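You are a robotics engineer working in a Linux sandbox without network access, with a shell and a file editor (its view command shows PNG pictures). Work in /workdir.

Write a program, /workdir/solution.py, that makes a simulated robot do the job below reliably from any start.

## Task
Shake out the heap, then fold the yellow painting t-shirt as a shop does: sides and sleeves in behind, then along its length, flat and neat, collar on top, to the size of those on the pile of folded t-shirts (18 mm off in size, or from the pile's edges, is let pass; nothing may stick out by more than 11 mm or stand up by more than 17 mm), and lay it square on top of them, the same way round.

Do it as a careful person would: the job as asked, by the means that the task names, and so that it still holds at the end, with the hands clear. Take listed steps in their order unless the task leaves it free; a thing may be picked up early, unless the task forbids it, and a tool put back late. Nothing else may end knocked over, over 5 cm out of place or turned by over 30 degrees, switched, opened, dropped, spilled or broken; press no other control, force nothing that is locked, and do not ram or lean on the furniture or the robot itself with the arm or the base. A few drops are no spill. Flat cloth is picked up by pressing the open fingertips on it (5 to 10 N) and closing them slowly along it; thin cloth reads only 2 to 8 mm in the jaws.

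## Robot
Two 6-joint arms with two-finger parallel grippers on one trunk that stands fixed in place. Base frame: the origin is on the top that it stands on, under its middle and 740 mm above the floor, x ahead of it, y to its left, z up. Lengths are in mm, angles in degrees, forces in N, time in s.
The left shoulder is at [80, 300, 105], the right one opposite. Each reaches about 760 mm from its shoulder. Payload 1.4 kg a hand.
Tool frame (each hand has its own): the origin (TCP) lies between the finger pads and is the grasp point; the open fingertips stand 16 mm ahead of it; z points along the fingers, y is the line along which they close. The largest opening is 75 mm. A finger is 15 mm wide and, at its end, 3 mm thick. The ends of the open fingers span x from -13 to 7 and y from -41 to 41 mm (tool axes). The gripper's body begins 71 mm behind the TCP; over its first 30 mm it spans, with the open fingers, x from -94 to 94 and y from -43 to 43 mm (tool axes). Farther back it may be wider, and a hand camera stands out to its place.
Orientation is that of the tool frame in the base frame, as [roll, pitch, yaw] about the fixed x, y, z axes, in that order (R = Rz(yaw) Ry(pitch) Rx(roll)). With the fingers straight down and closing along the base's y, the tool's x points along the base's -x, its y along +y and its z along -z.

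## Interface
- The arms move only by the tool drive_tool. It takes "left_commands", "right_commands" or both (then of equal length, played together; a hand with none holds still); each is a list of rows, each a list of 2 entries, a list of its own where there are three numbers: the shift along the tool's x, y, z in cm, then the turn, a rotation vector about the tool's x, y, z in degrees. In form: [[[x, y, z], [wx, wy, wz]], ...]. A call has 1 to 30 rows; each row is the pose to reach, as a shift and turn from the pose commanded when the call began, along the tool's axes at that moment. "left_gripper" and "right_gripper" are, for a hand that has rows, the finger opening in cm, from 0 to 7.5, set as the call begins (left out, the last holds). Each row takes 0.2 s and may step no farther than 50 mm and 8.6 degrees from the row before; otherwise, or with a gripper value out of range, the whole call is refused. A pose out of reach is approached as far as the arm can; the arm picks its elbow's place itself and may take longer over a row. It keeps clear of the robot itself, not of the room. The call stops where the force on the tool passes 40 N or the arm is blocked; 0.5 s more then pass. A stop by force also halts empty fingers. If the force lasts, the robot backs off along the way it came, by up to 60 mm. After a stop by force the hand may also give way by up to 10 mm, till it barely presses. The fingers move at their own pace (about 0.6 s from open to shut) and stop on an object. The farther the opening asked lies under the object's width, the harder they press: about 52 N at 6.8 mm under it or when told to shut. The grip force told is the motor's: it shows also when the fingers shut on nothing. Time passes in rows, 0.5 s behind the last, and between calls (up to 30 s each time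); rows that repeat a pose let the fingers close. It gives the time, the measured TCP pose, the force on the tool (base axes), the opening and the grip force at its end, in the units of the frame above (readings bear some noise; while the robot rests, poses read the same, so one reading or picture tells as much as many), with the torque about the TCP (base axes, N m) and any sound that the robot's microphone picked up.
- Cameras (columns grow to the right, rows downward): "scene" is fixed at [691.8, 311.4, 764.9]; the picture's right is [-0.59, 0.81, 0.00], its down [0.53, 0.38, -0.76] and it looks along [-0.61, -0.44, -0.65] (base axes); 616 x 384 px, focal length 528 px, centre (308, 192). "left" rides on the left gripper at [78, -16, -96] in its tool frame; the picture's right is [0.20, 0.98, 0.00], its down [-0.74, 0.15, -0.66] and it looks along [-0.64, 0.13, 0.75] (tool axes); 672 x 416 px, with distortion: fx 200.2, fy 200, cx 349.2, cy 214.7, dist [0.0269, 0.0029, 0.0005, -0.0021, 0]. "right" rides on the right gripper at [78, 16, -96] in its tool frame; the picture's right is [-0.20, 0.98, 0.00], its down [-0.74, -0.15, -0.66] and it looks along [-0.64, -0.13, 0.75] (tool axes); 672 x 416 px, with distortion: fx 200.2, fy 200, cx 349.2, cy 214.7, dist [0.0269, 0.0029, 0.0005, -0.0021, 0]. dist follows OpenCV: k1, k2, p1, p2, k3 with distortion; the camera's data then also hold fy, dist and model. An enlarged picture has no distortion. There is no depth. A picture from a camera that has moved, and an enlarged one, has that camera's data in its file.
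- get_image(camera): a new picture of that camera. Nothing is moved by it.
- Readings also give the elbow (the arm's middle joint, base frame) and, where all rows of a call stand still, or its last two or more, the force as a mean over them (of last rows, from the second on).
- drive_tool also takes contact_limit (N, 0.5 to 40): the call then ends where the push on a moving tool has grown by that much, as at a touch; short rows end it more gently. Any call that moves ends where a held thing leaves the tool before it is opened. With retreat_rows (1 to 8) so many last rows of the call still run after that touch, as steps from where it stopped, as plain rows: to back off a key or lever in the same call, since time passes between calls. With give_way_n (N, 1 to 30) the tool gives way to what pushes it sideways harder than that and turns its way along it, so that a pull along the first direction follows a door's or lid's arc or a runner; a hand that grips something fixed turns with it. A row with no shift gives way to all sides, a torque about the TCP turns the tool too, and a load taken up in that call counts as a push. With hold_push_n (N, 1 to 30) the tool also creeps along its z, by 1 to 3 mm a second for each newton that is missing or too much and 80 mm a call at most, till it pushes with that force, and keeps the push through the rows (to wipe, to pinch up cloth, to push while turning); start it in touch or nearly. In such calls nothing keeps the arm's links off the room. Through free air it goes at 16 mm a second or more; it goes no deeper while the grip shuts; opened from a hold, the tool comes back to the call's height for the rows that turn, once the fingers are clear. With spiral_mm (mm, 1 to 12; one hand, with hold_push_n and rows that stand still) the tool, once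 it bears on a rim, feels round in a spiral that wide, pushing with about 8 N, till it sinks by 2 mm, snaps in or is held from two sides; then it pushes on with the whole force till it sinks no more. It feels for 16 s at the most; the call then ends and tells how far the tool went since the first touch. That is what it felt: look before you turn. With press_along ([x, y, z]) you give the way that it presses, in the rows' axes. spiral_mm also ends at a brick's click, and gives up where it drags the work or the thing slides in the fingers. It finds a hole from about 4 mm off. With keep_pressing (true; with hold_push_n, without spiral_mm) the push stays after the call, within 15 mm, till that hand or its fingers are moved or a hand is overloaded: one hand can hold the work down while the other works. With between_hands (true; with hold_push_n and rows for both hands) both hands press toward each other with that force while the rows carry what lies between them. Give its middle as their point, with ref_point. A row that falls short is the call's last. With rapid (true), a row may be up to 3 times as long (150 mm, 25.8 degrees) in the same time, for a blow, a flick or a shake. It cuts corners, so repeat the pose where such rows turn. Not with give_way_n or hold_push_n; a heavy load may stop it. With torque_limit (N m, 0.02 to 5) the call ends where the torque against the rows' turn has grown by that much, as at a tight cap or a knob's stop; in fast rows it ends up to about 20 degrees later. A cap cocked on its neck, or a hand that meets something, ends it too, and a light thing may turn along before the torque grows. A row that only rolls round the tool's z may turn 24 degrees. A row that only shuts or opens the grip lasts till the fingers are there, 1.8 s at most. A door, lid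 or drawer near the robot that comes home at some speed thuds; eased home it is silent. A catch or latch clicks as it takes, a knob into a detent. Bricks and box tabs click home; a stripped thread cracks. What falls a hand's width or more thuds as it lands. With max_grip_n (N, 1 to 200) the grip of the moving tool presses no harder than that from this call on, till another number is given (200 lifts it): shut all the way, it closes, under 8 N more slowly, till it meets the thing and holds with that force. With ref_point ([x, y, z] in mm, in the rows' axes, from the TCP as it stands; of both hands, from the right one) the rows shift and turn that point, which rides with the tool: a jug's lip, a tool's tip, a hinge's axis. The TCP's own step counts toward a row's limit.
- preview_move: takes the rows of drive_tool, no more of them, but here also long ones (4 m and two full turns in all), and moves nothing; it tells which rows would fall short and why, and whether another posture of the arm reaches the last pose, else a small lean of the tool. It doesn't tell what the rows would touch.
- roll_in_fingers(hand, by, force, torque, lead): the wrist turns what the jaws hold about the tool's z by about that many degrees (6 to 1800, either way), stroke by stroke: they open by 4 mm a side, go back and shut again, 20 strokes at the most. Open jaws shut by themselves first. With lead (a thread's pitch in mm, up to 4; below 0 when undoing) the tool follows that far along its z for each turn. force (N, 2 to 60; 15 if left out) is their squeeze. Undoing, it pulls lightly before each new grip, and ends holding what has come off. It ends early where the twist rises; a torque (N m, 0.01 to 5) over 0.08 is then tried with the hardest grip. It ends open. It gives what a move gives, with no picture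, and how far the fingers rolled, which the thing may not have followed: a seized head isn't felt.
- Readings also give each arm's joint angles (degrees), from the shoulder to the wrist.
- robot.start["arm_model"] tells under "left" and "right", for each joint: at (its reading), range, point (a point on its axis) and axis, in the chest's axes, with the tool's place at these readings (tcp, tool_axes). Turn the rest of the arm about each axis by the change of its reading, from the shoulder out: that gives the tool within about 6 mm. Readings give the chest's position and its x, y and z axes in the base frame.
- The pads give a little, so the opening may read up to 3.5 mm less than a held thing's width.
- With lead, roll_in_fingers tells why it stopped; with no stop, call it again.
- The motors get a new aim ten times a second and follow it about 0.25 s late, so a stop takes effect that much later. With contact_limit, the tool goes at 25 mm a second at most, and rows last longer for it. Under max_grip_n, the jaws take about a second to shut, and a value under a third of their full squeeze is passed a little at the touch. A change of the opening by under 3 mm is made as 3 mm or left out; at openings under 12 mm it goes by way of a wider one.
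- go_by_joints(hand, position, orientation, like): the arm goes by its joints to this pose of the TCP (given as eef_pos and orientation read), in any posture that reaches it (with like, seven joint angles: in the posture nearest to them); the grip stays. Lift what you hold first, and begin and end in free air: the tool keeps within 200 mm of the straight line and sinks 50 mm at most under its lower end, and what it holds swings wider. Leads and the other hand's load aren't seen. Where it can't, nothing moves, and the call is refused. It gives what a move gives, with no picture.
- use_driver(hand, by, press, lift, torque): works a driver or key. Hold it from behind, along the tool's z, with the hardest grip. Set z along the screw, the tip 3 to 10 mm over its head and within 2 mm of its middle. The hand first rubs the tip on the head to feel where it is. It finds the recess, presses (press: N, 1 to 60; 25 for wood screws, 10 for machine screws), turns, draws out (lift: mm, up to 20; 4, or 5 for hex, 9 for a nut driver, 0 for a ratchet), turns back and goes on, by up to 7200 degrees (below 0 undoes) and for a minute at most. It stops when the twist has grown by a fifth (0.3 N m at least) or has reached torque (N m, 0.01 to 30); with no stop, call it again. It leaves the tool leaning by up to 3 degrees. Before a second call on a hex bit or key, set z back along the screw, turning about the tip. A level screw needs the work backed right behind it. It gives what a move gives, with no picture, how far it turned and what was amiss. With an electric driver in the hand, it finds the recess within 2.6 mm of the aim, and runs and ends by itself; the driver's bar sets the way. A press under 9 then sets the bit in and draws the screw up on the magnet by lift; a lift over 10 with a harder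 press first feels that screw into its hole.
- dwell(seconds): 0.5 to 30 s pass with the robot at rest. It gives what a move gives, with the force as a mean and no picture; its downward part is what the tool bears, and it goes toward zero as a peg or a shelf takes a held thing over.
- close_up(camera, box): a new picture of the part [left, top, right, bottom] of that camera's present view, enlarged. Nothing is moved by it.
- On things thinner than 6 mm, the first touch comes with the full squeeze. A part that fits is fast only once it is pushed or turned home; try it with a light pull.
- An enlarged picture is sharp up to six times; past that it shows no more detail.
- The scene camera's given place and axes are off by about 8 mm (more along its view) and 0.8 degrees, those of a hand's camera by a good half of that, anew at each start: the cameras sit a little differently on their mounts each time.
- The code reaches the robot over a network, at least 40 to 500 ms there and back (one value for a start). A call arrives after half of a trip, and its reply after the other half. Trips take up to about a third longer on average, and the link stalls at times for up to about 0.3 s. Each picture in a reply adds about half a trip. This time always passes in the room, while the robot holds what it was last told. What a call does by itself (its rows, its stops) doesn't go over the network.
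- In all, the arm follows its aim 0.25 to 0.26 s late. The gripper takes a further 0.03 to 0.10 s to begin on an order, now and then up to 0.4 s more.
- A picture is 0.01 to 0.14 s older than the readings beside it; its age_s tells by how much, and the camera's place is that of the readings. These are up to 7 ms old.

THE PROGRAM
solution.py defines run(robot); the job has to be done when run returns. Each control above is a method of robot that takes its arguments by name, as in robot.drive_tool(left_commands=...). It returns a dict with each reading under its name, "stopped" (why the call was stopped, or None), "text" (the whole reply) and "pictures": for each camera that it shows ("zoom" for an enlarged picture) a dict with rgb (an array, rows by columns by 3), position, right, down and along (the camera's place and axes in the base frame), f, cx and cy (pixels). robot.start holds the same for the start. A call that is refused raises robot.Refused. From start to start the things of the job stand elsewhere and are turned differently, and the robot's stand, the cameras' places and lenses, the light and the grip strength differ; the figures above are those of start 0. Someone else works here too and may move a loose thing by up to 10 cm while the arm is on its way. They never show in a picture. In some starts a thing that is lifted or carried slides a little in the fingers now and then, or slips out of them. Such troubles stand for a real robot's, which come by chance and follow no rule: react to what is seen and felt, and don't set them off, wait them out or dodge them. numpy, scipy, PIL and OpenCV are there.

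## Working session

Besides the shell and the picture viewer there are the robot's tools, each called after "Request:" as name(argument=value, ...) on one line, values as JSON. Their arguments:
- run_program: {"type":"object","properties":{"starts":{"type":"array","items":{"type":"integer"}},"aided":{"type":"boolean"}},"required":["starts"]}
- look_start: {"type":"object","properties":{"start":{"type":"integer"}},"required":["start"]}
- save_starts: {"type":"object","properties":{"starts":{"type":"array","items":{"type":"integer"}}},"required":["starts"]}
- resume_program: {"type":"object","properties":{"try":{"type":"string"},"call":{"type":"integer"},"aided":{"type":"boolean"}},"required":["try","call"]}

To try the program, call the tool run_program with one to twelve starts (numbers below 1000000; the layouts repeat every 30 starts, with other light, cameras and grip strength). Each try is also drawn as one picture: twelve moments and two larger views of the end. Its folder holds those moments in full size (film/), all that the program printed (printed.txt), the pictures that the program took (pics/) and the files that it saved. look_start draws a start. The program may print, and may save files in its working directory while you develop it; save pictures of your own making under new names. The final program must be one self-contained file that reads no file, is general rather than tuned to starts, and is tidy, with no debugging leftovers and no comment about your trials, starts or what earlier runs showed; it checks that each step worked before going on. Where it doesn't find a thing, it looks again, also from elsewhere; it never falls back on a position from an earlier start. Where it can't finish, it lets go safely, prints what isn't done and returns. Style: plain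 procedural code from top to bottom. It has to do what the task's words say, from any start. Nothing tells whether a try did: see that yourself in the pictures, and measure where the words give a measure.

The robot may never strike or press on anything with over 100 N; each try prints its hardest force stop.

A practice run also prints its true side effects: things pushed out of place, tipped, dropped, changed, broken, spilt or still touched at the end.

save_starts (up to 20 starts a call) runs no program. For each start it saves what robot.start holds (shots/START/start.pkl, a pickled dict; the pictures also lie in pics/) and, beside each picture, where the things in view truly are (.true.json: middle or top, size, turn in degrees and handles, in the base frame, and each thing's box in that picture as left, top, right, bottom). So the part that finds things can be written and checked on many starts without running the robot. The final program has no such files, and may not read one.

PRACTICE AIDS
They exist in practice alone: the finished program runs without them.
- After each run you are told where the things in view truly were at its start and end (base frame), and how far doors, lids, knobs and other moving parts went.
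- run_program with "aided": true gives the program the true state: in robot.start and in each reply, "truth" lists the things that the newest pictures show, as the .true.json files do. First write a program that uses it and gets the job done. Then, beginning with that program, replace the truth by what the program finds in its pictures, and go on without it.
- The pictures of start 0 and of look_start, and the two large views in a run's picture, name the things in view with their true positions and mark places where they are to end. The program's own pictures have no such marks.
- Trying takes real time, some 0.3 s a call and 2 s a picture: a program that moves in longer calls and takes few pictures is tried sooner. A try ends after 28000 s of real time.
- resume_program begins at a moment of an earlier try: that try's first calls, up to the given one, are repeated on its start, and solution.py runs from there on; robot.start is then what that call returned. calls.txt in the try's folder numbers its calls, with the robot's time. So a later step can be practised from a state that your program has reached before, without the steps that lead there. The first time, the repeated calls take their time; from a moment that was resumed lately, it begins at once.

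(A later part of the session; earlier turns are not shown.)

View /workdir/view/a.png

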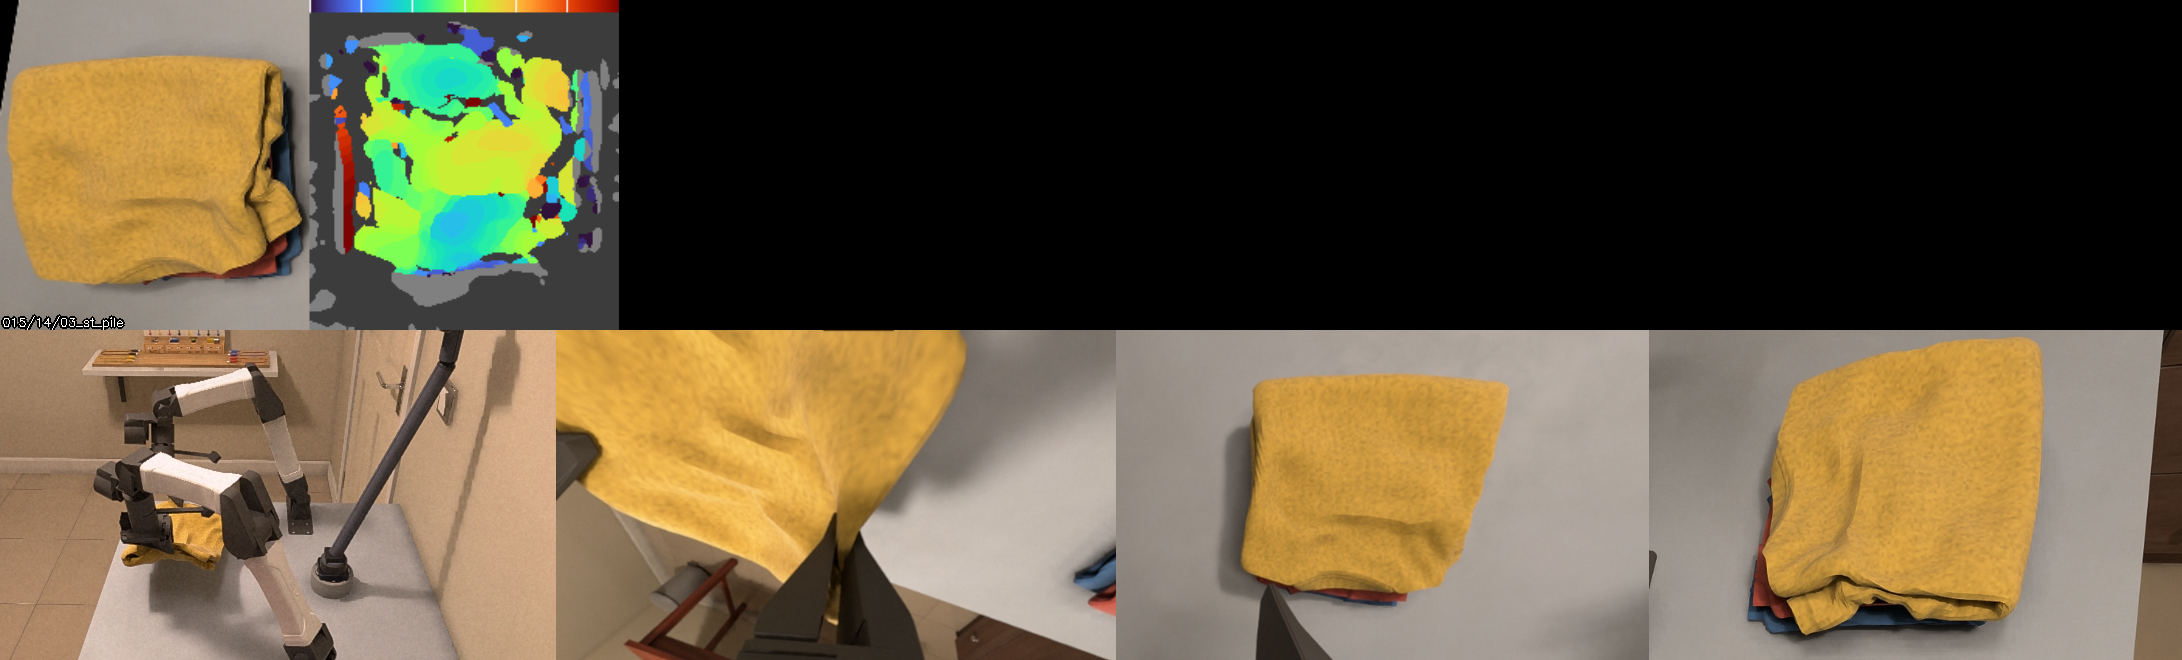

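```bash
cd /workdir; ls; ls tools; wc -l tools/*.py; cat mk.sh; cat tools/lib1.py
```

```text
mk.sh
pics
runs
shots
solution.py
start0
tools
view
dev.py
exp.py
exp010.py
exp013.py
fake.py
kin.py
last.sh
lib0.py
lib1.py
lib2.py
lib3.py
lib4.py
manh.py
mkpk.py
mont.py
pstat.py
pv.py
sheet.py
st.py
sv.py
transl.py
views.py
views2.py
views3.py
zz.py
   29 tools/dev.py
  166 tools/exp.py
  221 tools/exp010.py
  149 tools/exp013.py
   43 tools/fake.py
   33 tools/kin.py
  123 tools/lib0.py
  271 tools/lib1.py
  215 tools/lib2.py
  190 tools/lib3.py
   72 tools/lib4.py
   50 tools/manh.py
    3 tools/mkpk.py
   14 tools/mont.py
   19 tools/pstat.py
   15 tools/pv.py
   17 tools/sheet.py
   36 tools/st.py
   20 tools/sv.py
   24 tools/transl.py
   36 tools/views.py
   17 tools/views2.py
   37 tools/views3.py
   15 tools/zz.py
 1815 total
cd /workdir; cat tools/lib1.py tools/lib2.py tools/lib3.py tools/lib4.py tools/dev.py tools/exp.py > solution.py
import time
import numpy as np
import cv2
from scipy.ndimage import gaussian_filter1d, maximum_filter1d
from scipy.spatial.transform import Rotation as Rot

HANDS = ("left", "right")
JOINTS = [0, 1, 3, 4, 5, 6]
TIP = 16
S = {}


def log(*a):
    with open("log.txt", "a") as f:
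        print(*a, file=f)


def turn(axis, angle):
    k = np.array([[0, -axis[2], axis[1]], [axis[2], 0, -axis[0]], [-axis[1], axis[0], 0]])
    return np.eye(3) + np.sin(angle) * k + (1 - np.cos(angle)) * k @ k


def rotvec(R):
    return Rot.from_matrix(R).as_rotvec()


def fk(h, q):
    m = S["arm"][h]
    R, t, axes, points = np.eye(3), np.zeros(3), [], []
    for k in range(6):
        axes.append(R @ m["axis"][k])
        points.append(R @ m["point"][k] + t)
        Q = turn(m["axis"][k], np.radians(q[k] - m["at"][k]))
        t = t + R @ (m["point"][k] - Q @ m["point"][k])
        R = R @ Q
    return R @ m["tcp"] + t, R @ m["tool"], np.array(axes), np.array(points)


def link_angles(m, p, R):
    """Closed-form angles of the six links for tool poses (any leading shape), and how far the arm is stretched."""
    wrist = p + R @ m["wrist"] - m["point"][0] * [1, 1, 0]
    az = np.arctan2(wrist[..., 1], wrist[..., 0])
    out = np.stack([np.cos(az), np.sin(az), 0 * az], -1)
    side = np.cross([0, 0, 1], out)
    hinge = np.cross(R[..., 2], side)
    hinge = hinge / np.maximum(np.linalg.norm(hinge, axis=-1, keepdims=True), 1e-9)
    link = np.cross(side, hinge)
    fore, upper, short = m["lengths"]
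    r = np.sum((wrist - short * link) * out, -1) - m["shoulder"]
    z = (wrist - short * link)[..., 2] - m["point"][1][2]
    d = np.hypot(r, z)
    a2 = np.arctan2(r, z) - np.arccos(np.clip((upper ** 2 + d * d - fore ** 2) / (2 * upper * d), -1, 1))
    a3 = np.arccos(np.clip((d * d - upper ** 2 - fore ** 2) / (2 * upper * fore), -1, 1))
    a4 = np.pi / 2 - np.arctan2(link[..., 2], np.sum(link * out, -1)) - a2 - a3
    a5 = np.arcsin(np.sum(R[..., 2] * side, -1))
    a6 = np.arctan2(np.sum(hinge * R[..., 1], -1), -np.sum(hinge * R[..., 0], -1))
    return np.degrees(np.stack([az, a2, a3, a4, a5, a6], -1)), d / (upper + fore)


def ik(h, p, R):
    """Joint angles for tool poses, and their least margin to the joints' limits in degrees."""
    m = S["arm"][h]
    angles, stretch = link_angles(m, p, R)
    q = m["at"] + m["sign"] * ((angles - m["angles"] + 180) % 360 - 180)
    margin = np.minimum(q - m["range"][:, 0], m["range"][:, 1] - q).min(-1)
    return q, np.minimum(margin, (0.999 - stretch) * 400)


def base_az(h, p):
    b = S["arm"][h]["point"][0]
    return np.degrees(np.arctan2(p[1] - b[1], p[0] - b[0]))


def ori(yaw, tilt=0, roll=0):
    """Fingers down, leaning by tilt toward yaw; with no roll the jaws close across that direction."""
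    return Rot.from_euler("ZYZ", [yaw, 180 - tilt, roll], degrees=True).as_matrix()


def within_reach(h, p, R, margin=5):
    """The orientation nearest to R, leaned outward from the shoulder, that the arm can take at p."""
    az = np.radians(base_az(h, p))
    leans = Rot.from_rotvec(np.radians(np.arange(0, 131))[:, None] * [np.sin(az), -np.cos(az), 0]).as_matrix() @ R
    margins = ik(h, p, leans)[1]
    return leans[np.argmax(margins >= min(margin, margins.max()))]


def pose(h):
    r = S["last"]
    return np.array(r[h + "_eef_pos"], float), Rot.from_euler("xyz", r[h + "_orientation"], degrees=True).as_matrix()


def joints(h):
    return np.array(S["last"][h + "_joint angles"], float)[JOINTS]


def show(tag=""):
    r = S["last"]
    s = "%s t=%.1f/%.0f" % (tag, r["clock"], time.time() - S["t0"])
    for h in HANDS:
        p, R = pose(h)
        if np.abs(p - S.get("p" + h, 0)).max() > .8 or abs(r[h + "_opening"] - S.get("o" + h, 0)) > .8:
            s += " | %s %s e%s/%.0f tilt%.0f F%s o%.1f g%.0f" % (h[0], p.round().astype(int), (S["cmd"][h][0] - p).round().astype(int), np.degrees(np.linalg.norm(rotvec(S["cmd"][h][1].T @ R))), np.degrees(np.arccos(-R[2, 2])), np.round(r[h + "_ft_force"]).astype(int), r[h + "_opening"], r[h + "_finger_force"])
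        S["p" + h], S["o" + h] = p, r[h + "_opening"]
    s += " c%.0f" % clearance({h: joints(h) for h in HANDS})
    log(s, "STOP " + str(r["stopped"]) if r["stopped"] else "")
    extra = [l for l in r["text"].splitlines() if not l.startswith(("stops so far", "left_", "right_", "left joints", "right joints", "clock", "chest", "truth"))]
    if extra:
        log("     ", " ".join(extra)[:300])


def drive(paths, grip=None, tag="", **options):
    n = max(len(v) for v in paths.values())
    paths = {h: list(v) + [v[-1]] * (n - len(v)) for h, v in paths.items()}
    for first in range(0, n, 30):
        args = {}
        for h, poses in paths.items():
            p0, R0 = S["cmd"][h]
            args[h + "_commands"] = [[(R0.T @ (p - p0) / 10).tolist(), np.degrees(rotvec(R0.T @ R)).tolist()] for p, R in poses[first:first + 30]]
            g = grip.get(h) if isinstance(grip, dict) else grip
            if g is not None:
                args[h + "_gripper"] = g / 10
        S["last"] = S["robot"].drive_tool(**args, **options)
        for h, poses in paths.items():
            S["cmd"][h] = poses[first:first + 30][-1]
        show(tag)
        cut_short = S["last"]["stopped"] or "out of reach" in S["last"]["text"]
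        if cut_short or "hold_push_n" in options:
            settle(paths)
        if cut_short:
            return False
    return True


def settle(hands):
    for h in hands:
        S["cmd"][h] = pose(h)


def follow(curves, step=40, swing=7.5, hold=0, samples=40, **options):
    """Moves the hands together along curves s -> pose, in the fewest rows that keep to step and swing."""
    grid = np.linspace(0, 1, samples + 1)
    dense = {h: [c(s) for s in grid] for h, c in curves.items()}
    cost = np.full(samples, 1e-6)
    for poses in dense.values():
        p, R = np.array([a[0] for a in poses]), Rot.from_matrix([a[1] for a in poses])
        cost = np.maximum.reduce([cost, np.linalg.norm(np.diff(p, axis=0), axis=1) / step, np.degrees((R[:-1].inv() * R[1:]).magnitude()) / swing])
    total = np.r_[0, np.cumsum(cost)]
    n = int(np.ceil(total[-1]))
    at = np.interp(np.minimum(np.arange(1, n + 1 + hold), n) * total[-1] / n, total, np.arange(samples + 1))
    first = np.minimum(at.astype(int), samples - 1)
    return drive({h: [between(d[i], d[i + 1], a - i) for i, a in zip(first, at)] for h, d in dense.items()}, **options)


def between(a, b, s):
    return a[0] + s * (b[0] - a[0]), a[1] @ Rot.from_rotvec(s * rotvec(a[1].T @ b[1])).as_matrix()


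def aim(h, p, R):
    """The pose to command so that the fingertips are truly at p, turned as near to R as the arm allows."""
    p = np.asarray(p, float)
    error = tool_error(h, ik(h, p - TIP * R[:, 2], within_reach(h, p - TIP * R[:, 2], R))[0])
    p = p - TIP * (error @ within_reach(h, p - TIP * R[:, 2], error.T @ R))[:, 2]
    return p, within_reach(h, p, error.T @ R)


def fingertips(h):
    p, R = pose(h)
    return p + TIP * (tool_error(h, joints(h)) @ R)[:, 2]


def hull_spheres(h, q):
    p, R, _, points = fk(h, q)
    hand = np.array([[0, 0, 0, 22], [0, 0, -45, 35], [50, 0, -90, 46], [0, 0, -95, 46], [-50, 0, -90, 46], [-44, 0, -150, 48], [85, 0, -100, 35]], float)
    links = [np.r_[a + s * (b - a), 48] for a, b in ((points[1], points[2]), (points[2], points[3])) for s in (0.25, 0.5, 0.75, 1)]
    return np.vstack([np.c_[p + hand[:, :3] @ R.T, hand[:, 3]], links, np.r_[p + R @ S["arm"][h]["wrist"], 50]])


def clearance(q):
    a, b = (hull_spheres(h, q[h]) for h in HANDS)
    return (np.linalg.norm(a[:, None, :3] - b[:, :3], axis=2) - a[:, None, 3] - b[:, 3]).min()


def move(*stations, rows=None, **options):
    """Straight pieces through stations, each a dict hand -> (place, orientation); with rows, at least one row to each."""
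    if rows:
        paths = {h: [S["cmd"][h]] for h in stations[0]}
        for station in stations:
            goals = {h: aim(h, *g) for h, g in station.items()}
            n = int(1 + max(max(np.linalg.norm(g[0] - paths[h][-1][0]) / 48, np.linalg.norm(rotvec(g[1].T @ paths[h][-1][1])) / 0.145) for h, g in goals.items()))
            for h, g in goals.items():
                paths[h] += [between(paths[h][-1], g, (k + 1) / n) for k in range(n)]
        return drive({h: p[1:] for h, p in paths.items()}, **{k: v for k, v in options.items() if k not in ("step", "swing")})

    def curve(h):
        way = [S["cmd"][h]] + [aim(h, *st[h]) for st in stations]

        def at(s):
            i = min(int(s * len(stations)), len(stations) - 1)
            p, R = between(way[i], way[i + 1], s * len(stations) - i)
            return p, within_reach(h, p, R, 3) if s > 0 else R
        return at
    return follow({h: curve(h) for h in stations[0]}, samples=8 * len(stations), **options)


def joint_line(h, q1):
    start, q0 = S["cmd"][h], joints(h)
    p0, R0 = fk(h, q0)[:2]
    dp, w = start[0] - p0, rotvec(R0.T @ start[1])

    def curve(s):
        p, R = fk(h, q0 + s * (np.asarray(q1) - q0))[:2]
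        return p + (1 - s) * dp, R @ Rot.from_rotvec((1 - s) * w).as_matrix()
    return curve


def resync(hands):
    """In free air a hand rests near its command; a wide gap means that the command was lost track of."""
    settle([h for h in hands if np.linalg.norm(S["cmd"][h][0] - pose(h)[0]) > 7 or np.linalg.norm(rotvec(S["cmd"][h][1].T @ pose(h)[1])) > 0.035])


def swing_to(goals, step=70, swing=16, **options):
    resync(goals)
    curves = {h: joint_line(h, ik(h, *aim(h, *g))[0] if len(g) == 2 else g) for h, g in goals.items()}
    return follow(curves, step=step, swing=swing, rapid=True, **options)


def still(hands, n=1, **options):
    return drive({h: [S["cmd"][h]] * n for h in hands}, **options)


def truth(r=None, name="yellow"):
    t = (r or S["last"]).get("truth")
    t = [x for x in t or [] if name in x["name"]]
    return t[0] if t else None


def tr():
    t = truth()
    if t is None:
        return None
    log("   T", np.int32(t["own_corners"]).tolist(), np.int32(t["neck"]).tolist(), t["lies_open"], t["top_z"])
    return np.array(t["own_corners"])


def begin(robot):
    S.update(robot=robot, last=robot.start, t0=time.time(), arm={})
    if "arm_model" not in robot.start:
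        import pickle
        robot.start["arm_model"] = pickle.load(open("/workdir/shots/%d/start.pkl" % (start_no() % 30), "rb"))["arm_model"]
    chest = np.array([0, 0, round(robot.start["chest position"][2])])
    for h in HANDS:
        m = robot.start["arm_model"][h]
        axis = np.array(m["axis"], float)[JOINTS]
        S["arm"][h] = dict(at=np.array(m["at"], float)[JOINTS], range=np.array(m["range"], float)[JOINTS],
                           axis=axis / np.linalg.norm(axis, axis=1)[:, None], point=np.array(m["point"], float)[JOINTS] + chest,
                           tcp=np.array(m["tcp"], float) + chest, tool=Rot.from_matrix(np.array(m["tool_axes"]).T).as_matrix())
        m = S["arm"][h]
        point, axis = m["point"], m["axis"]
        wrist = point[5] + axis[5] * ((point[4] - point[5]) @ axis[5])
        m["wrist"] = m["tool"].T @ (wrist - m["tcp"])
        m["shoulder"] = np.linalg.norm((point[1] - point[0])[:2])
        m["lengths"] = np.linalg.norm([point[3] - point[2], point[2] - point[1], wrist - point[3]], axis=1)
        m["angles"] = link_angles(m, m["tcp"], m["tool"])[0]
        m["sign"] = np.sign([axis[0][2], 1, 1, 1, axis[4] @ np.cross(m["tool"][:, 2], axis[1]), axis[5] @ m["tool"][:, 2]])
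    S["cmd"] = {h: pose(h) for h in HANDS}
    S["offsets"] = {h: np.zeros(6) for h in HANDS}


def start_no():
    import os
    return int(os.getcwd().split("start")[-1].split("_")[0])
```

```bash
cd /workdir; cat tools/lib2.py; cat tools/lib3.py
```

```text
# ---------------------------------------------------------------- cameras

FINGERS = {"left": [(283, 172), (295, 172), (298, 300), (300, 325), (385, 325), (394, 190), (414, 190), (520, 340), (520, 416), (135, 416), (135, 300)],
           "right": [(280, 196), (298, 196), (312, 315), (395, 315), (392, 176), (408, 176), (528, 290), (528, 416), (174, 416), (174, 345)]}
OVERVIEW = {"left": np.array([-1., -8, 66, 81, 47, 99]), "right": np.array([0., -5, 67, 83, 51, 95])}
SPREAD = np.radians([1.0, 3, 3, 3.5, 0.4, 0.4])
X0, Y0, CELL, SHAPE = 680, 660, 2.0, (370, 570)


def pixel_rays(pic, uv):
    K = np.array([[pic["f"], 0, pic["cx"]], [0, pic.get("fy", pic["f"]), pic["cy"]], [0, 0, 1]])
    xy = cv2.undistortPoints(np.asarray(uv, float).reshape(-1, 1, 2) + 0.5, K, np.asarray(pic.get("dist", np.zeros(5)), float)).reshape(-1, 2)
    d = np.c_[xy, np.ones(len(xy))] @ pic["axes"].T
    return d / np.linalg.norm(d, axis=1)[:, None]


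def project(pic, points):
    d = (points - pic["position"]) @ pic["axes"]
    z = np.maximum(d[..., 2], 1e-3)
    x, y = np.clip(d[..., 0] / z, -9, 9), np.clip(d[..., 1] / z, -9, 9)
    k = pic.get("dist", np.zeros(5))
    r2 = x * x + y * y
    g = 1 + k[0] * r2 + k[1] * r2 * r2
    u = pic["cx"] - 0.5 + pic["f"] * (x * g + 2 * k[2] * x * y + k[3] * (r2 + 2 * x * x))
    v = pic["cy"] - 0.5 + pic.get("fy", pic["f"]) * (y * g + k[2] * (r2 + 2 * y * y) + 2 * k[3] * x * y)
    return u.astype(np.float32), v.astype(np.float32)


def finger_mask(h):
    return cv2.dilate(cv2.fillPoly(np.zeros((416, 672), np.uint8), [np.array(FINGERS[h])], 1), disc(4)) > 0


def edge_planes(pic):
    grey = cv2.cvtColor(pic["rgb"], cv2.COLOR_RGB2GRAY)
    found = cv2.createLineSegmentDetector(cv2.LSD_REFINE_STD, 0.8, 0.8, 1.2).detect((255 * (grey / 255) ** 0.6).astype(np.uint8))[0]
    ends = np.zeros((0, 4)) if found is None else found.reshape(-1, 4)
    rgb = pic["rgb"].astype(float)
    skip = cv2.dilate((pic["blocked"] | is_yellow(rgb) | is_red(rgb)).astype(np.uint8), np.ones((9, 9), np.uint8))
    u, v = np.clip((ends[:, :2] + ends[:, 2:]) / 2, 0, [grey.shape[1] - 1, grey.shape[0] - 1]).astype(int).T
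    ends = ends[(np.linalg.norm(ends[:, :2] - ends[:, 2:], axis=1) > 18) & (skip[v, u] == 0)]
    if not len(ends):
        return np.zeros((0, 3)), np.zeros(0)
    normals = np.cross(pixel_rays(pic, ends[:, :2]), pixel_rays(pic, ends[:, 2:]))
    size = np.linalg.norm(normals, axis=1)
    return normals / size[:, None], size


def error_axes(h, q):
    p, R, axes, points = fk(h, q)
    sag = axes[1] * np.radians(0.003) * (np.linalg.norm((p - points[0])[:2]) - 400)
    return np.c_[axes[0], axes[1], axes[4], R[:, 2], R[:, 0], R[:, 1]], sag


def square_up(views, x, spread, rounds=12):
    for k in range(rounds):
        H, g, score = np.diag(spread ** -2.0), -x / spread ** 2, 0
        for normals, size, basis, fixed in views:
            m = normals @ Rot.from_rotvec(basis @ x + fixed).as_matrix().T
            nearest = np.abs(m).argmin(1)
            r = m[np.arange(len(m)), nearest]
            sigma = (0.002 + 0.0012 / size) * (1 + 3 * 0.6 ** k)
            w = 1 / sigma ** 2 / (1 + (r / sigma / 2) ** 2) ** 2
            J = np.cross(m, np.eye(3)[nearest]) @ basis
            H, g = H + J.T @ (J * w[:, None]), g - J.T @ (w * r)
            score += np.sum(np.minimum(size, 0.5) * np.exp(-(r / 0.012) ** 2))
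        x = x + np.linalg.solve(H, g)
    return x, score - 0.03 * np.sum((x / spread) ** 2)


def calibrate(h):
    views = S["edges"][h]
    grid = np.radians(np.arange(-9, 9.1, 1.0))
    tries = np.zeros((len(grid) ** 3, 6))
    tries[:, 1:4] = np.stack(np.meshgrid(grid, grid, grid), -1).reshape(-1, 3)
    score = 0
    for normals, size, basis, fixed in views:
        R = Rot.from_rotvec(tries @ basis.T + fixed).as_matrix()
        r = np.abs(R @ normals.T).min(1)
        score = score + np.exp(-(r / 0.018) ** 2) @ np.minimum(size, 0.5)
    S["offsets"][h] = max((square_up(views, tries[i], SPREAD) for i in np.argsort(-score)[:8]), key=lambda t: t[1])[0]


def tool_error(h, q):
    basis, sag = error_axes(h, q)
    return Rot.from_rotvec(basis[:, :4] @ S["offsets"][h][:4] + sag).as_matrix()


def prepare(cam, pic):
    pic = dict(pic, cam=cam, position=np.array(pic["position"], float))
    pic["axes"] = Rot.from_matrix(np.array([pic["right"], pic["down"], pic["along"]]).T).as_matrix()
    pic["blocked"] = finger_mask(cam) if cam in HANDS and "dist" in pic else np.zeros(pic["rgb"].shape[:2], bool)
    return pic


def note_edges(h, pic=None):
    pic = prepare(h, pic or S["robot"].get_image(camera=h)["pictures"][h])
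    S["edges"][h].append(edge_planes(pic) + error_axes(h, joints(h)))
    return pic


def correct(h, pic, refine=True):
    basis, sag = error_axes(h, joints(h))
    w = basis @ S["offsets"][h] + sag
    if refine:
        w = w + square_up([edge_planes(pic) + (np.eye(3), w)], np.zeros(3), np.radians([0.3] * 3), 6)[0]
    R, tcp = Rot.from_rotvec(w).as_matrix(), pose(h)[0]
    return dict(pic, axes=R @ pic["axes"], position=tcp + R @ (pic["position"] - tcp))


def photo(h):
    r = S["robot"].get_image(camera=h)
    if r.get("truth"): S["last"]["truth"] = r["truth"]
    return correct(h, prepare(h, r["pictures"][h]))


def is_yellow(rgb):
    r, g, b = np.moveaxis(rgb + 3.0, -1, 0)
    return (b < 0.52 * g) & (g > 0.6 * r) & (g < 0.98 * r) & (g > 25)


def is_red(rgb):
    r, g, b = np.moveaxis(rgb + 3.0, -1, 0)
    return (g < 0.58 * r) & (b < 0.58 * r) & (b > 0.55 * g) & (r > 60)


def cells(z=0):
    x, y = np.meshgrid(X0 - CELL * np.arange(SHAPE[0]), Y0 - CELL * np.arange(SHAPE[1]), indexing="ij")
    return np.stack([x, y, np.full(SHAPE, float(z))], -1)


def to_cell(p):
    p = np.asarray(p, float)
    return np.stack([(Y0 - p[..., 1]) / CELL, (X0 - p[..., 0]) / CELL], -1)


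def from_cell(c):
    c = np.asarray(c, float)
    return np.stack([X0 - CELL * c[..., 1], Y0 - CELL * c[..., 0]], -1)


def plan_view(pic, z=3):
    u, v = project(pic, cells(z))
    free = (~pic["blocked"]).astype(np.uint8)
    free[:4], free[-2:], free[:, :2], free[:, -2:] = 0, 0, 0, 0
    return cv2.remap(pic["rgb"], u, v, cv2.INTER_LINEAR), cv2.remap(free, u, v, cv2.INTER_NEAREST) > 0


def keep(name, thing):
    import pickle
    S["n"] = S.get("n", 0) + 1
    pickle.dump(thing, open("%02d_%s.pkl" % (S["n"], name), "wb"))


def merge(pics, z=3):
    """Plan picture and the shirt's outline: what every camera that sees a spot takes for the shirt."""
    yes, no, colour, weight = np.zeros(SHAPE, bool), np.zeros(SHAPE, bool), 0, 0
    for pic in pics:
        rgb, free = plan_view(pic, z)
        own = fill(is_yellow(rgb.astype(float)) & free)
        yes, no = yes | own, no | (free & ~own)
        colour, weight = colour + rgb * free[..., None].astype(float), weight + free[..., None]
    mask = cv2.morphologyEx((yes & ~no).astype(np.uint8), cv2.MORPH_CLOSE, disc(4))
    return (colour / np.maximum(weight, 1)).astype(np.uint8), fill(mask)


def disc(r):
    return cv2.getStructuringElement(cv2.MORPH_ELLIPSE, (2 * r + 1, 2 * r + 1))


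def fill(mask):
    """The largest blob, with its holes filled."""
    outlines = cv2.findContours(mask.astype(np.uint8), cv2.RETR_EXTERNAL, cv2.CHAIN_APPROX_NONE)[0]
    return cv2.drawContours(np.zeros(mask.shape, np.uint8), sorted(outlines, key=cv2.contourArea)[-1:], -1, 1, -1) > 0


def outline(mask):
    return from_cell(max(cv2.findContours(mask.astype(np.uint8), cv2.RETR_EXTERNAL, cv2.CHAIN_APPROX_NONE)[0], key=len)[:, 0])


def overview(name="view"):
    for attempt in range(4):
        arrived = swing_to(OVERVIEW, grip=75, hold=1, tag="overview")
        if arrived and all(np.abs(joints(h) - OVERVIEW[h]).max() < 4 for h in HANDS):
            break
        if arrived:
            continue
        for h in HANDS:
            p, R = fk(h, [0, 10, 65, 70, 90, 0])[:2]
            S["last"] = S["robot"].go_by_joints(hand=h, position=p.tolist(), orientation=Rot.from_matrix(R).as_euler("xyz", degrees=True).tolist())
            show("home")
        settle(HANDS)
    pics = [photo(h) for h in HANDS]
    rgb, mask = merge(pics)
    keep(name, (pics, S["last"].get("truth"), S.get("held")))
    cv2.imwrite("%02d_%s.png" % (S["n"], name), rgb[20:350, 150:550, ::-1])
    log("VIEW", S["n"], name, "area %.2f" % (mask.sum() * CELL ** 2 / 175000))
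    tr()
    return rgb, mask


def set_up_cameras():
    S["edges"] = {h: [] for h in HANDS}
    for h in HANDS:
        note_edges(h, S["robot"].start["pictures"][h])
    for q in ({h: np.array([0., 0, 65, 70, 90, s * -80]) for h, s in zip(HANDS, (1, 1))}, {h: np.array([0., 0, 65, 70, 90, 0]) for h in HANDS}, OVERVIEW):
        swing_to(q, hold=1, tag="calib")
        for h in HANDS:
            note_edges(h)
    for h in HANDS:
        calibrate(h)
        log("offsets", h, np.degrees(S["offsets"][h]).round(1))




# ---------------------------------------------------------------- handling the cloth

P = dict(opening=36, inset=20, quick=False)


def unit(v):
    return np.asarray(v, float) / max(np.linalg.norm(v), 1e-9)


def heading(v):
    return np.degrees(np.arctan2(v[1], v[0]))


def way(angle):
    return np.array([np.cos(np.radians(angle)), np.sin(np.radians(angle))])


def hand_yaw(h, p, jaw, later=0):
    """Of the two turns of the hand that close the jaws along jaw, the one that leaves the wrist most room."""
    az = base_az(h, p) - later / 2
    return az + (jaw - 90 - az + 90) % 180 - 90


def leaning(yaw, lean=(0, 0)):
    """The hand turned by yaw, its fingers pointing down and, by as many degrees as lean is long, along lean."""
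    return Rot.from_rotvec([lean[1], -lean[0], 0], degrees=True).as_matrix() @ ori(yaw)


def easy_lean(h, p, yaw, lean):
    """As much of the lean as the arm can give at p without strain."""
    for share in (1, 0.8, 0.6, 0.4, 0.2):
        R = leaning(yaw, share * np.asarray(lean, float))
        q, margin = ik(h, p - TIP * R[:, 2], within_reach(h, p - TIP * R[:, 2], R))
        if margin > 4 and q[1] > -55 and abs(q[0]) < 95 and q[2] < 160:
            return R
    return ori(yaw)


def opening(h):
    return S["last"][h + "_opening"]


def holds(h):
    return 0.9 < opening(h) < 30


def pinch(targets, z=0, width=None, draw=None):
    """Presses the open fingertips on the cloth, shuts them and tells which hands hold; hand -> (place, orientation)."""
    def at(height):
        return {h: (np.r_[p, z + height], R) for h, (p, R) in targets.items()}
    if not swing_to(at(75), grip=width or P["opening"], hold=1, tag="over"):
        return []
    for h in targets:
        S["cmd"][h] = (S["cmd"][h][0] + [0.7, 0.7, 0] * (pose(h)[0] - S["cmd"][h][0]), S["cmd"][h][1])
    move(at(32), at(12), at(5), at(-1), step=45, swing=8, rows=4, tag="press")
    if draw:
        drive({h: [(S["cmd"][h][0] + np.r_[draw[h], 0] * k / 3, S["cmd"][h][1]) for k in (1, 2, 3)] for h in targets}, grip=0, tag="shut")
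    elif P["quick"]:
        drive({h: [S["cmd"][h]] * 6 + [(S["cmd"][h][0] + [0, 0, 10], S["cmd"][h][1])] for h in targets}, grip=0, tag="shut")
    else:
        still(targets, 1, grip=0, tag="shut")
    return [h for h in targets if holds(h)]


def true_turn(h):
    return tool_error(h, joints(h)) @ S["cmd"][h][1]


def let_go(hands, away=(0, 0, 70), width=None):
    still(hands, 1, grip=width or P["opening"], tag="open")
    move({h: (fingertips(h) + away, true_turn(h)) for h in hands}, step=45, tag="off")


def shake(hands, d=(-110, 0, -20), n=2):
    def curve(h, p0, R0):
        def at(s):
            p = p0 + np.array(d) * np.sin(s * n * np.pi) ** 2
            return p, within_reach(h, p, R0, 3)
        return at
    follow({h: curve(h, *S["cmd"][h]) for h in hands}, step=np.linalg.norm(d) / 1.95, swing=22, rapid=True, tag="shake")


def lag():
    return sum(s * (S["cmd"][h][0] - pose(h)[0])[1] for h, s in zip(HANDS, (1, -1)))


def swivel_of(grips):
    return (90 - heading(grips["left"][0] - grips["right"][0]) + 180) % 360 - 180


def spread_out(grips, lay, y=-40):
    """Lifts the shirt by two places, draws it taut, shakes it and drags it out on the table."""
    swivel = swivel_of(grips)
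    yaws = {h: hand_yaw(h, p, jaw, swivel) for h, (p, jaw) in grips.items()}
    got = pinch({h: (p, ori(yaws[h])) for h, (p, jaw) in grips.items()})
    half = np.linalg.norm(grips["left"][0] - grips["right"][0]) / 2 - 10
    yaws = {h: np.clip(yaws[h] + swivel, *limits) for h, limits in zip(HANDS, ((-70, 45), (-45, 70)))}

    def pair(x, z, shift=0, angle=0):
        if not angle:
            x = max(x, 60 + np.sqrt(max((138 + z / 6) ** 2 - (300 - abs(y) - half) ** 2, 0)))
        return {h: (np.r_[[x, y + shift] + s * half * way(90 + angle), z], ori(max(yaws[h] + angle, base_az(h, [x, y]) - 90))) for h, s in zip(HANDS, (1, -1))}

    def both():
        return all(holds(h) for h in HANDS)
    if got:
        move({h: (np.r_[grips[h][0], 60], true_turn(h)) for h in HANDS}, grip=0, step=45, tag="lift")
    if both():
        move(pair(340, 200), pair(380, 380), step=48, swing=8.2, tag="up")
    while both() and lag() < 12 and half < 265:
        half += 20 if lay != "out" else 28
        move(pair(380, 380), hold=1, tag="stretch")
    if both():
        half -= max(lag() - 8, 0) / 2
        log("half", half)
        move(pair(380, 440 if lay == "out" else 505), step=48, swing=8.2, tag="high")
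        shake(HANDS)
    path = {"in": [(570, 490), (570, 330), (440, 150), (260, 70), (170, 40), (110, 8)],
            "out": [(220, 420), (220, 330), (350, 150), (505, 8)],
            "aside": [(350, 480, -60, -45), (345, 330, -50, -65), (345, 140, 20, -85), (340, 8, 90, -90)]}[lay]
    if both():
        move(*[pair(*station) for station in path], step=48, swing=8.2, tag="lay")
    got = [h for h in HANDS if holds(h)]
    S["held"] = {h: fingertips(h)[:2] for h in got}
    if len(got) == 1:
        hang_out(got[0])
    else:
        if got and lag() > 6 and lay != "aside":
            half -= lag() / 2
            move(pair(*path[-1]), tag="slack")
        let_go(HANDS)
    return len(got) == 2


def stand_aside(h):
    swing_to({h: np.array([-25., 0, 65, 70, 90, 0])}, grip=75, tag="aside")


def hang_out(h):
    """Lifts the shirt by one place, shakes it and drags it out across the table."""
    side = 1 if h == "left" else -1
    stand_aside(HANDS[h == "left"])
    move({h: ([320, -60, 300], ori(-side * 50))}, {h: ([320, -130 * side - 60, 510], ori(-side * 50))}, step=48, swing=8.2, tag="up")
    shake([h], (0, 110 * side, -20))
    end = np.array([320, -60 + 220 * side, 10])
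    move({h: ([320, -60 - 150 * side, 400], ori(-side * 50))}, {h: ([320, -60 + 10 * side, 150], ori(-side * 40))}, {h: (end, ori(-side * 20))}, step=48, swing=8.2, tag="lay")
    S["held"] = {h: end[:2]}
    let_go([h])


def grip_at(mask, p, inset=20, across=True):
    """Where and how to pinch the shirt at the part of its outline nearest to p: (place, direction of the jaws)."""
    points, edge = mask_points(mask), outline(mask)
    p = edge[np.argmin(np.linalg.norm(edge - p, axis=1))]
    near = points[np.linalg.norm(points - p, axis=1) < 50]
    d = unit(near.mean(0) - p)
    narrow = len(near) * CELL ** 2 < 1500
    return p + (inset + 5 * narrow) * d, heading(d) + 90 * (narrow or not across)


def can_pinch(h, p, yaw):
    p_tool, R = aim(h, np.r_[p, 0], ori(yaw))
    q, margin = ik(h, p_tool, R)
    return q if margin >= 3 and R[2, 2] < -0.82 and p[0] < 535 and np.linalg.norm(p - S["arm"][h]["point"][0][:2]) > 128 else None


def room_for(grips):
    """The least clearance between the arms on their way to two grips; far below zero where one is out of reach."""
    swivel = swivel_of(grips)
    q = {h: can_pinch(h, p, hand_yaw(h, p, jaw, swivel)) for h, (p, jaw) in grips.items()}
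    if abs(swivel) > 115 or any(v is None for v in q.values()):
        return -100
    return min(clearance({h: OVERVIEW[h] + s * (q[h] - OVERVIEW[h]) for h in HANDS}) for s in (0.5, 0.75, 0.9, 1))


def two_grips(mask, left, right):
    for inset in (P["inset"], P["inset"] + 15):
        for across in ((True, True), (True, False), (False, True), (False, False)):
            grips = {h: grip_at(mask, p, inset, a) for h, p, a in zip(HANDS, (left, right), across)}
            grips = {h: (p, jaw if np.linalg.norm(p - S["arm"][h]["point"][0][:2]) < 510 else base_az(h, p) + 90) for h, (p, jaw) in grips.items()}
            if room_for(grips) > 55:
                return grips
    return None


def either_way(mask, a, b):
    a, b = sorted((a, b), key=lambda p: -p[1])
    return two_grips(mask, a, b) or two_grips(mask, b, a)
```

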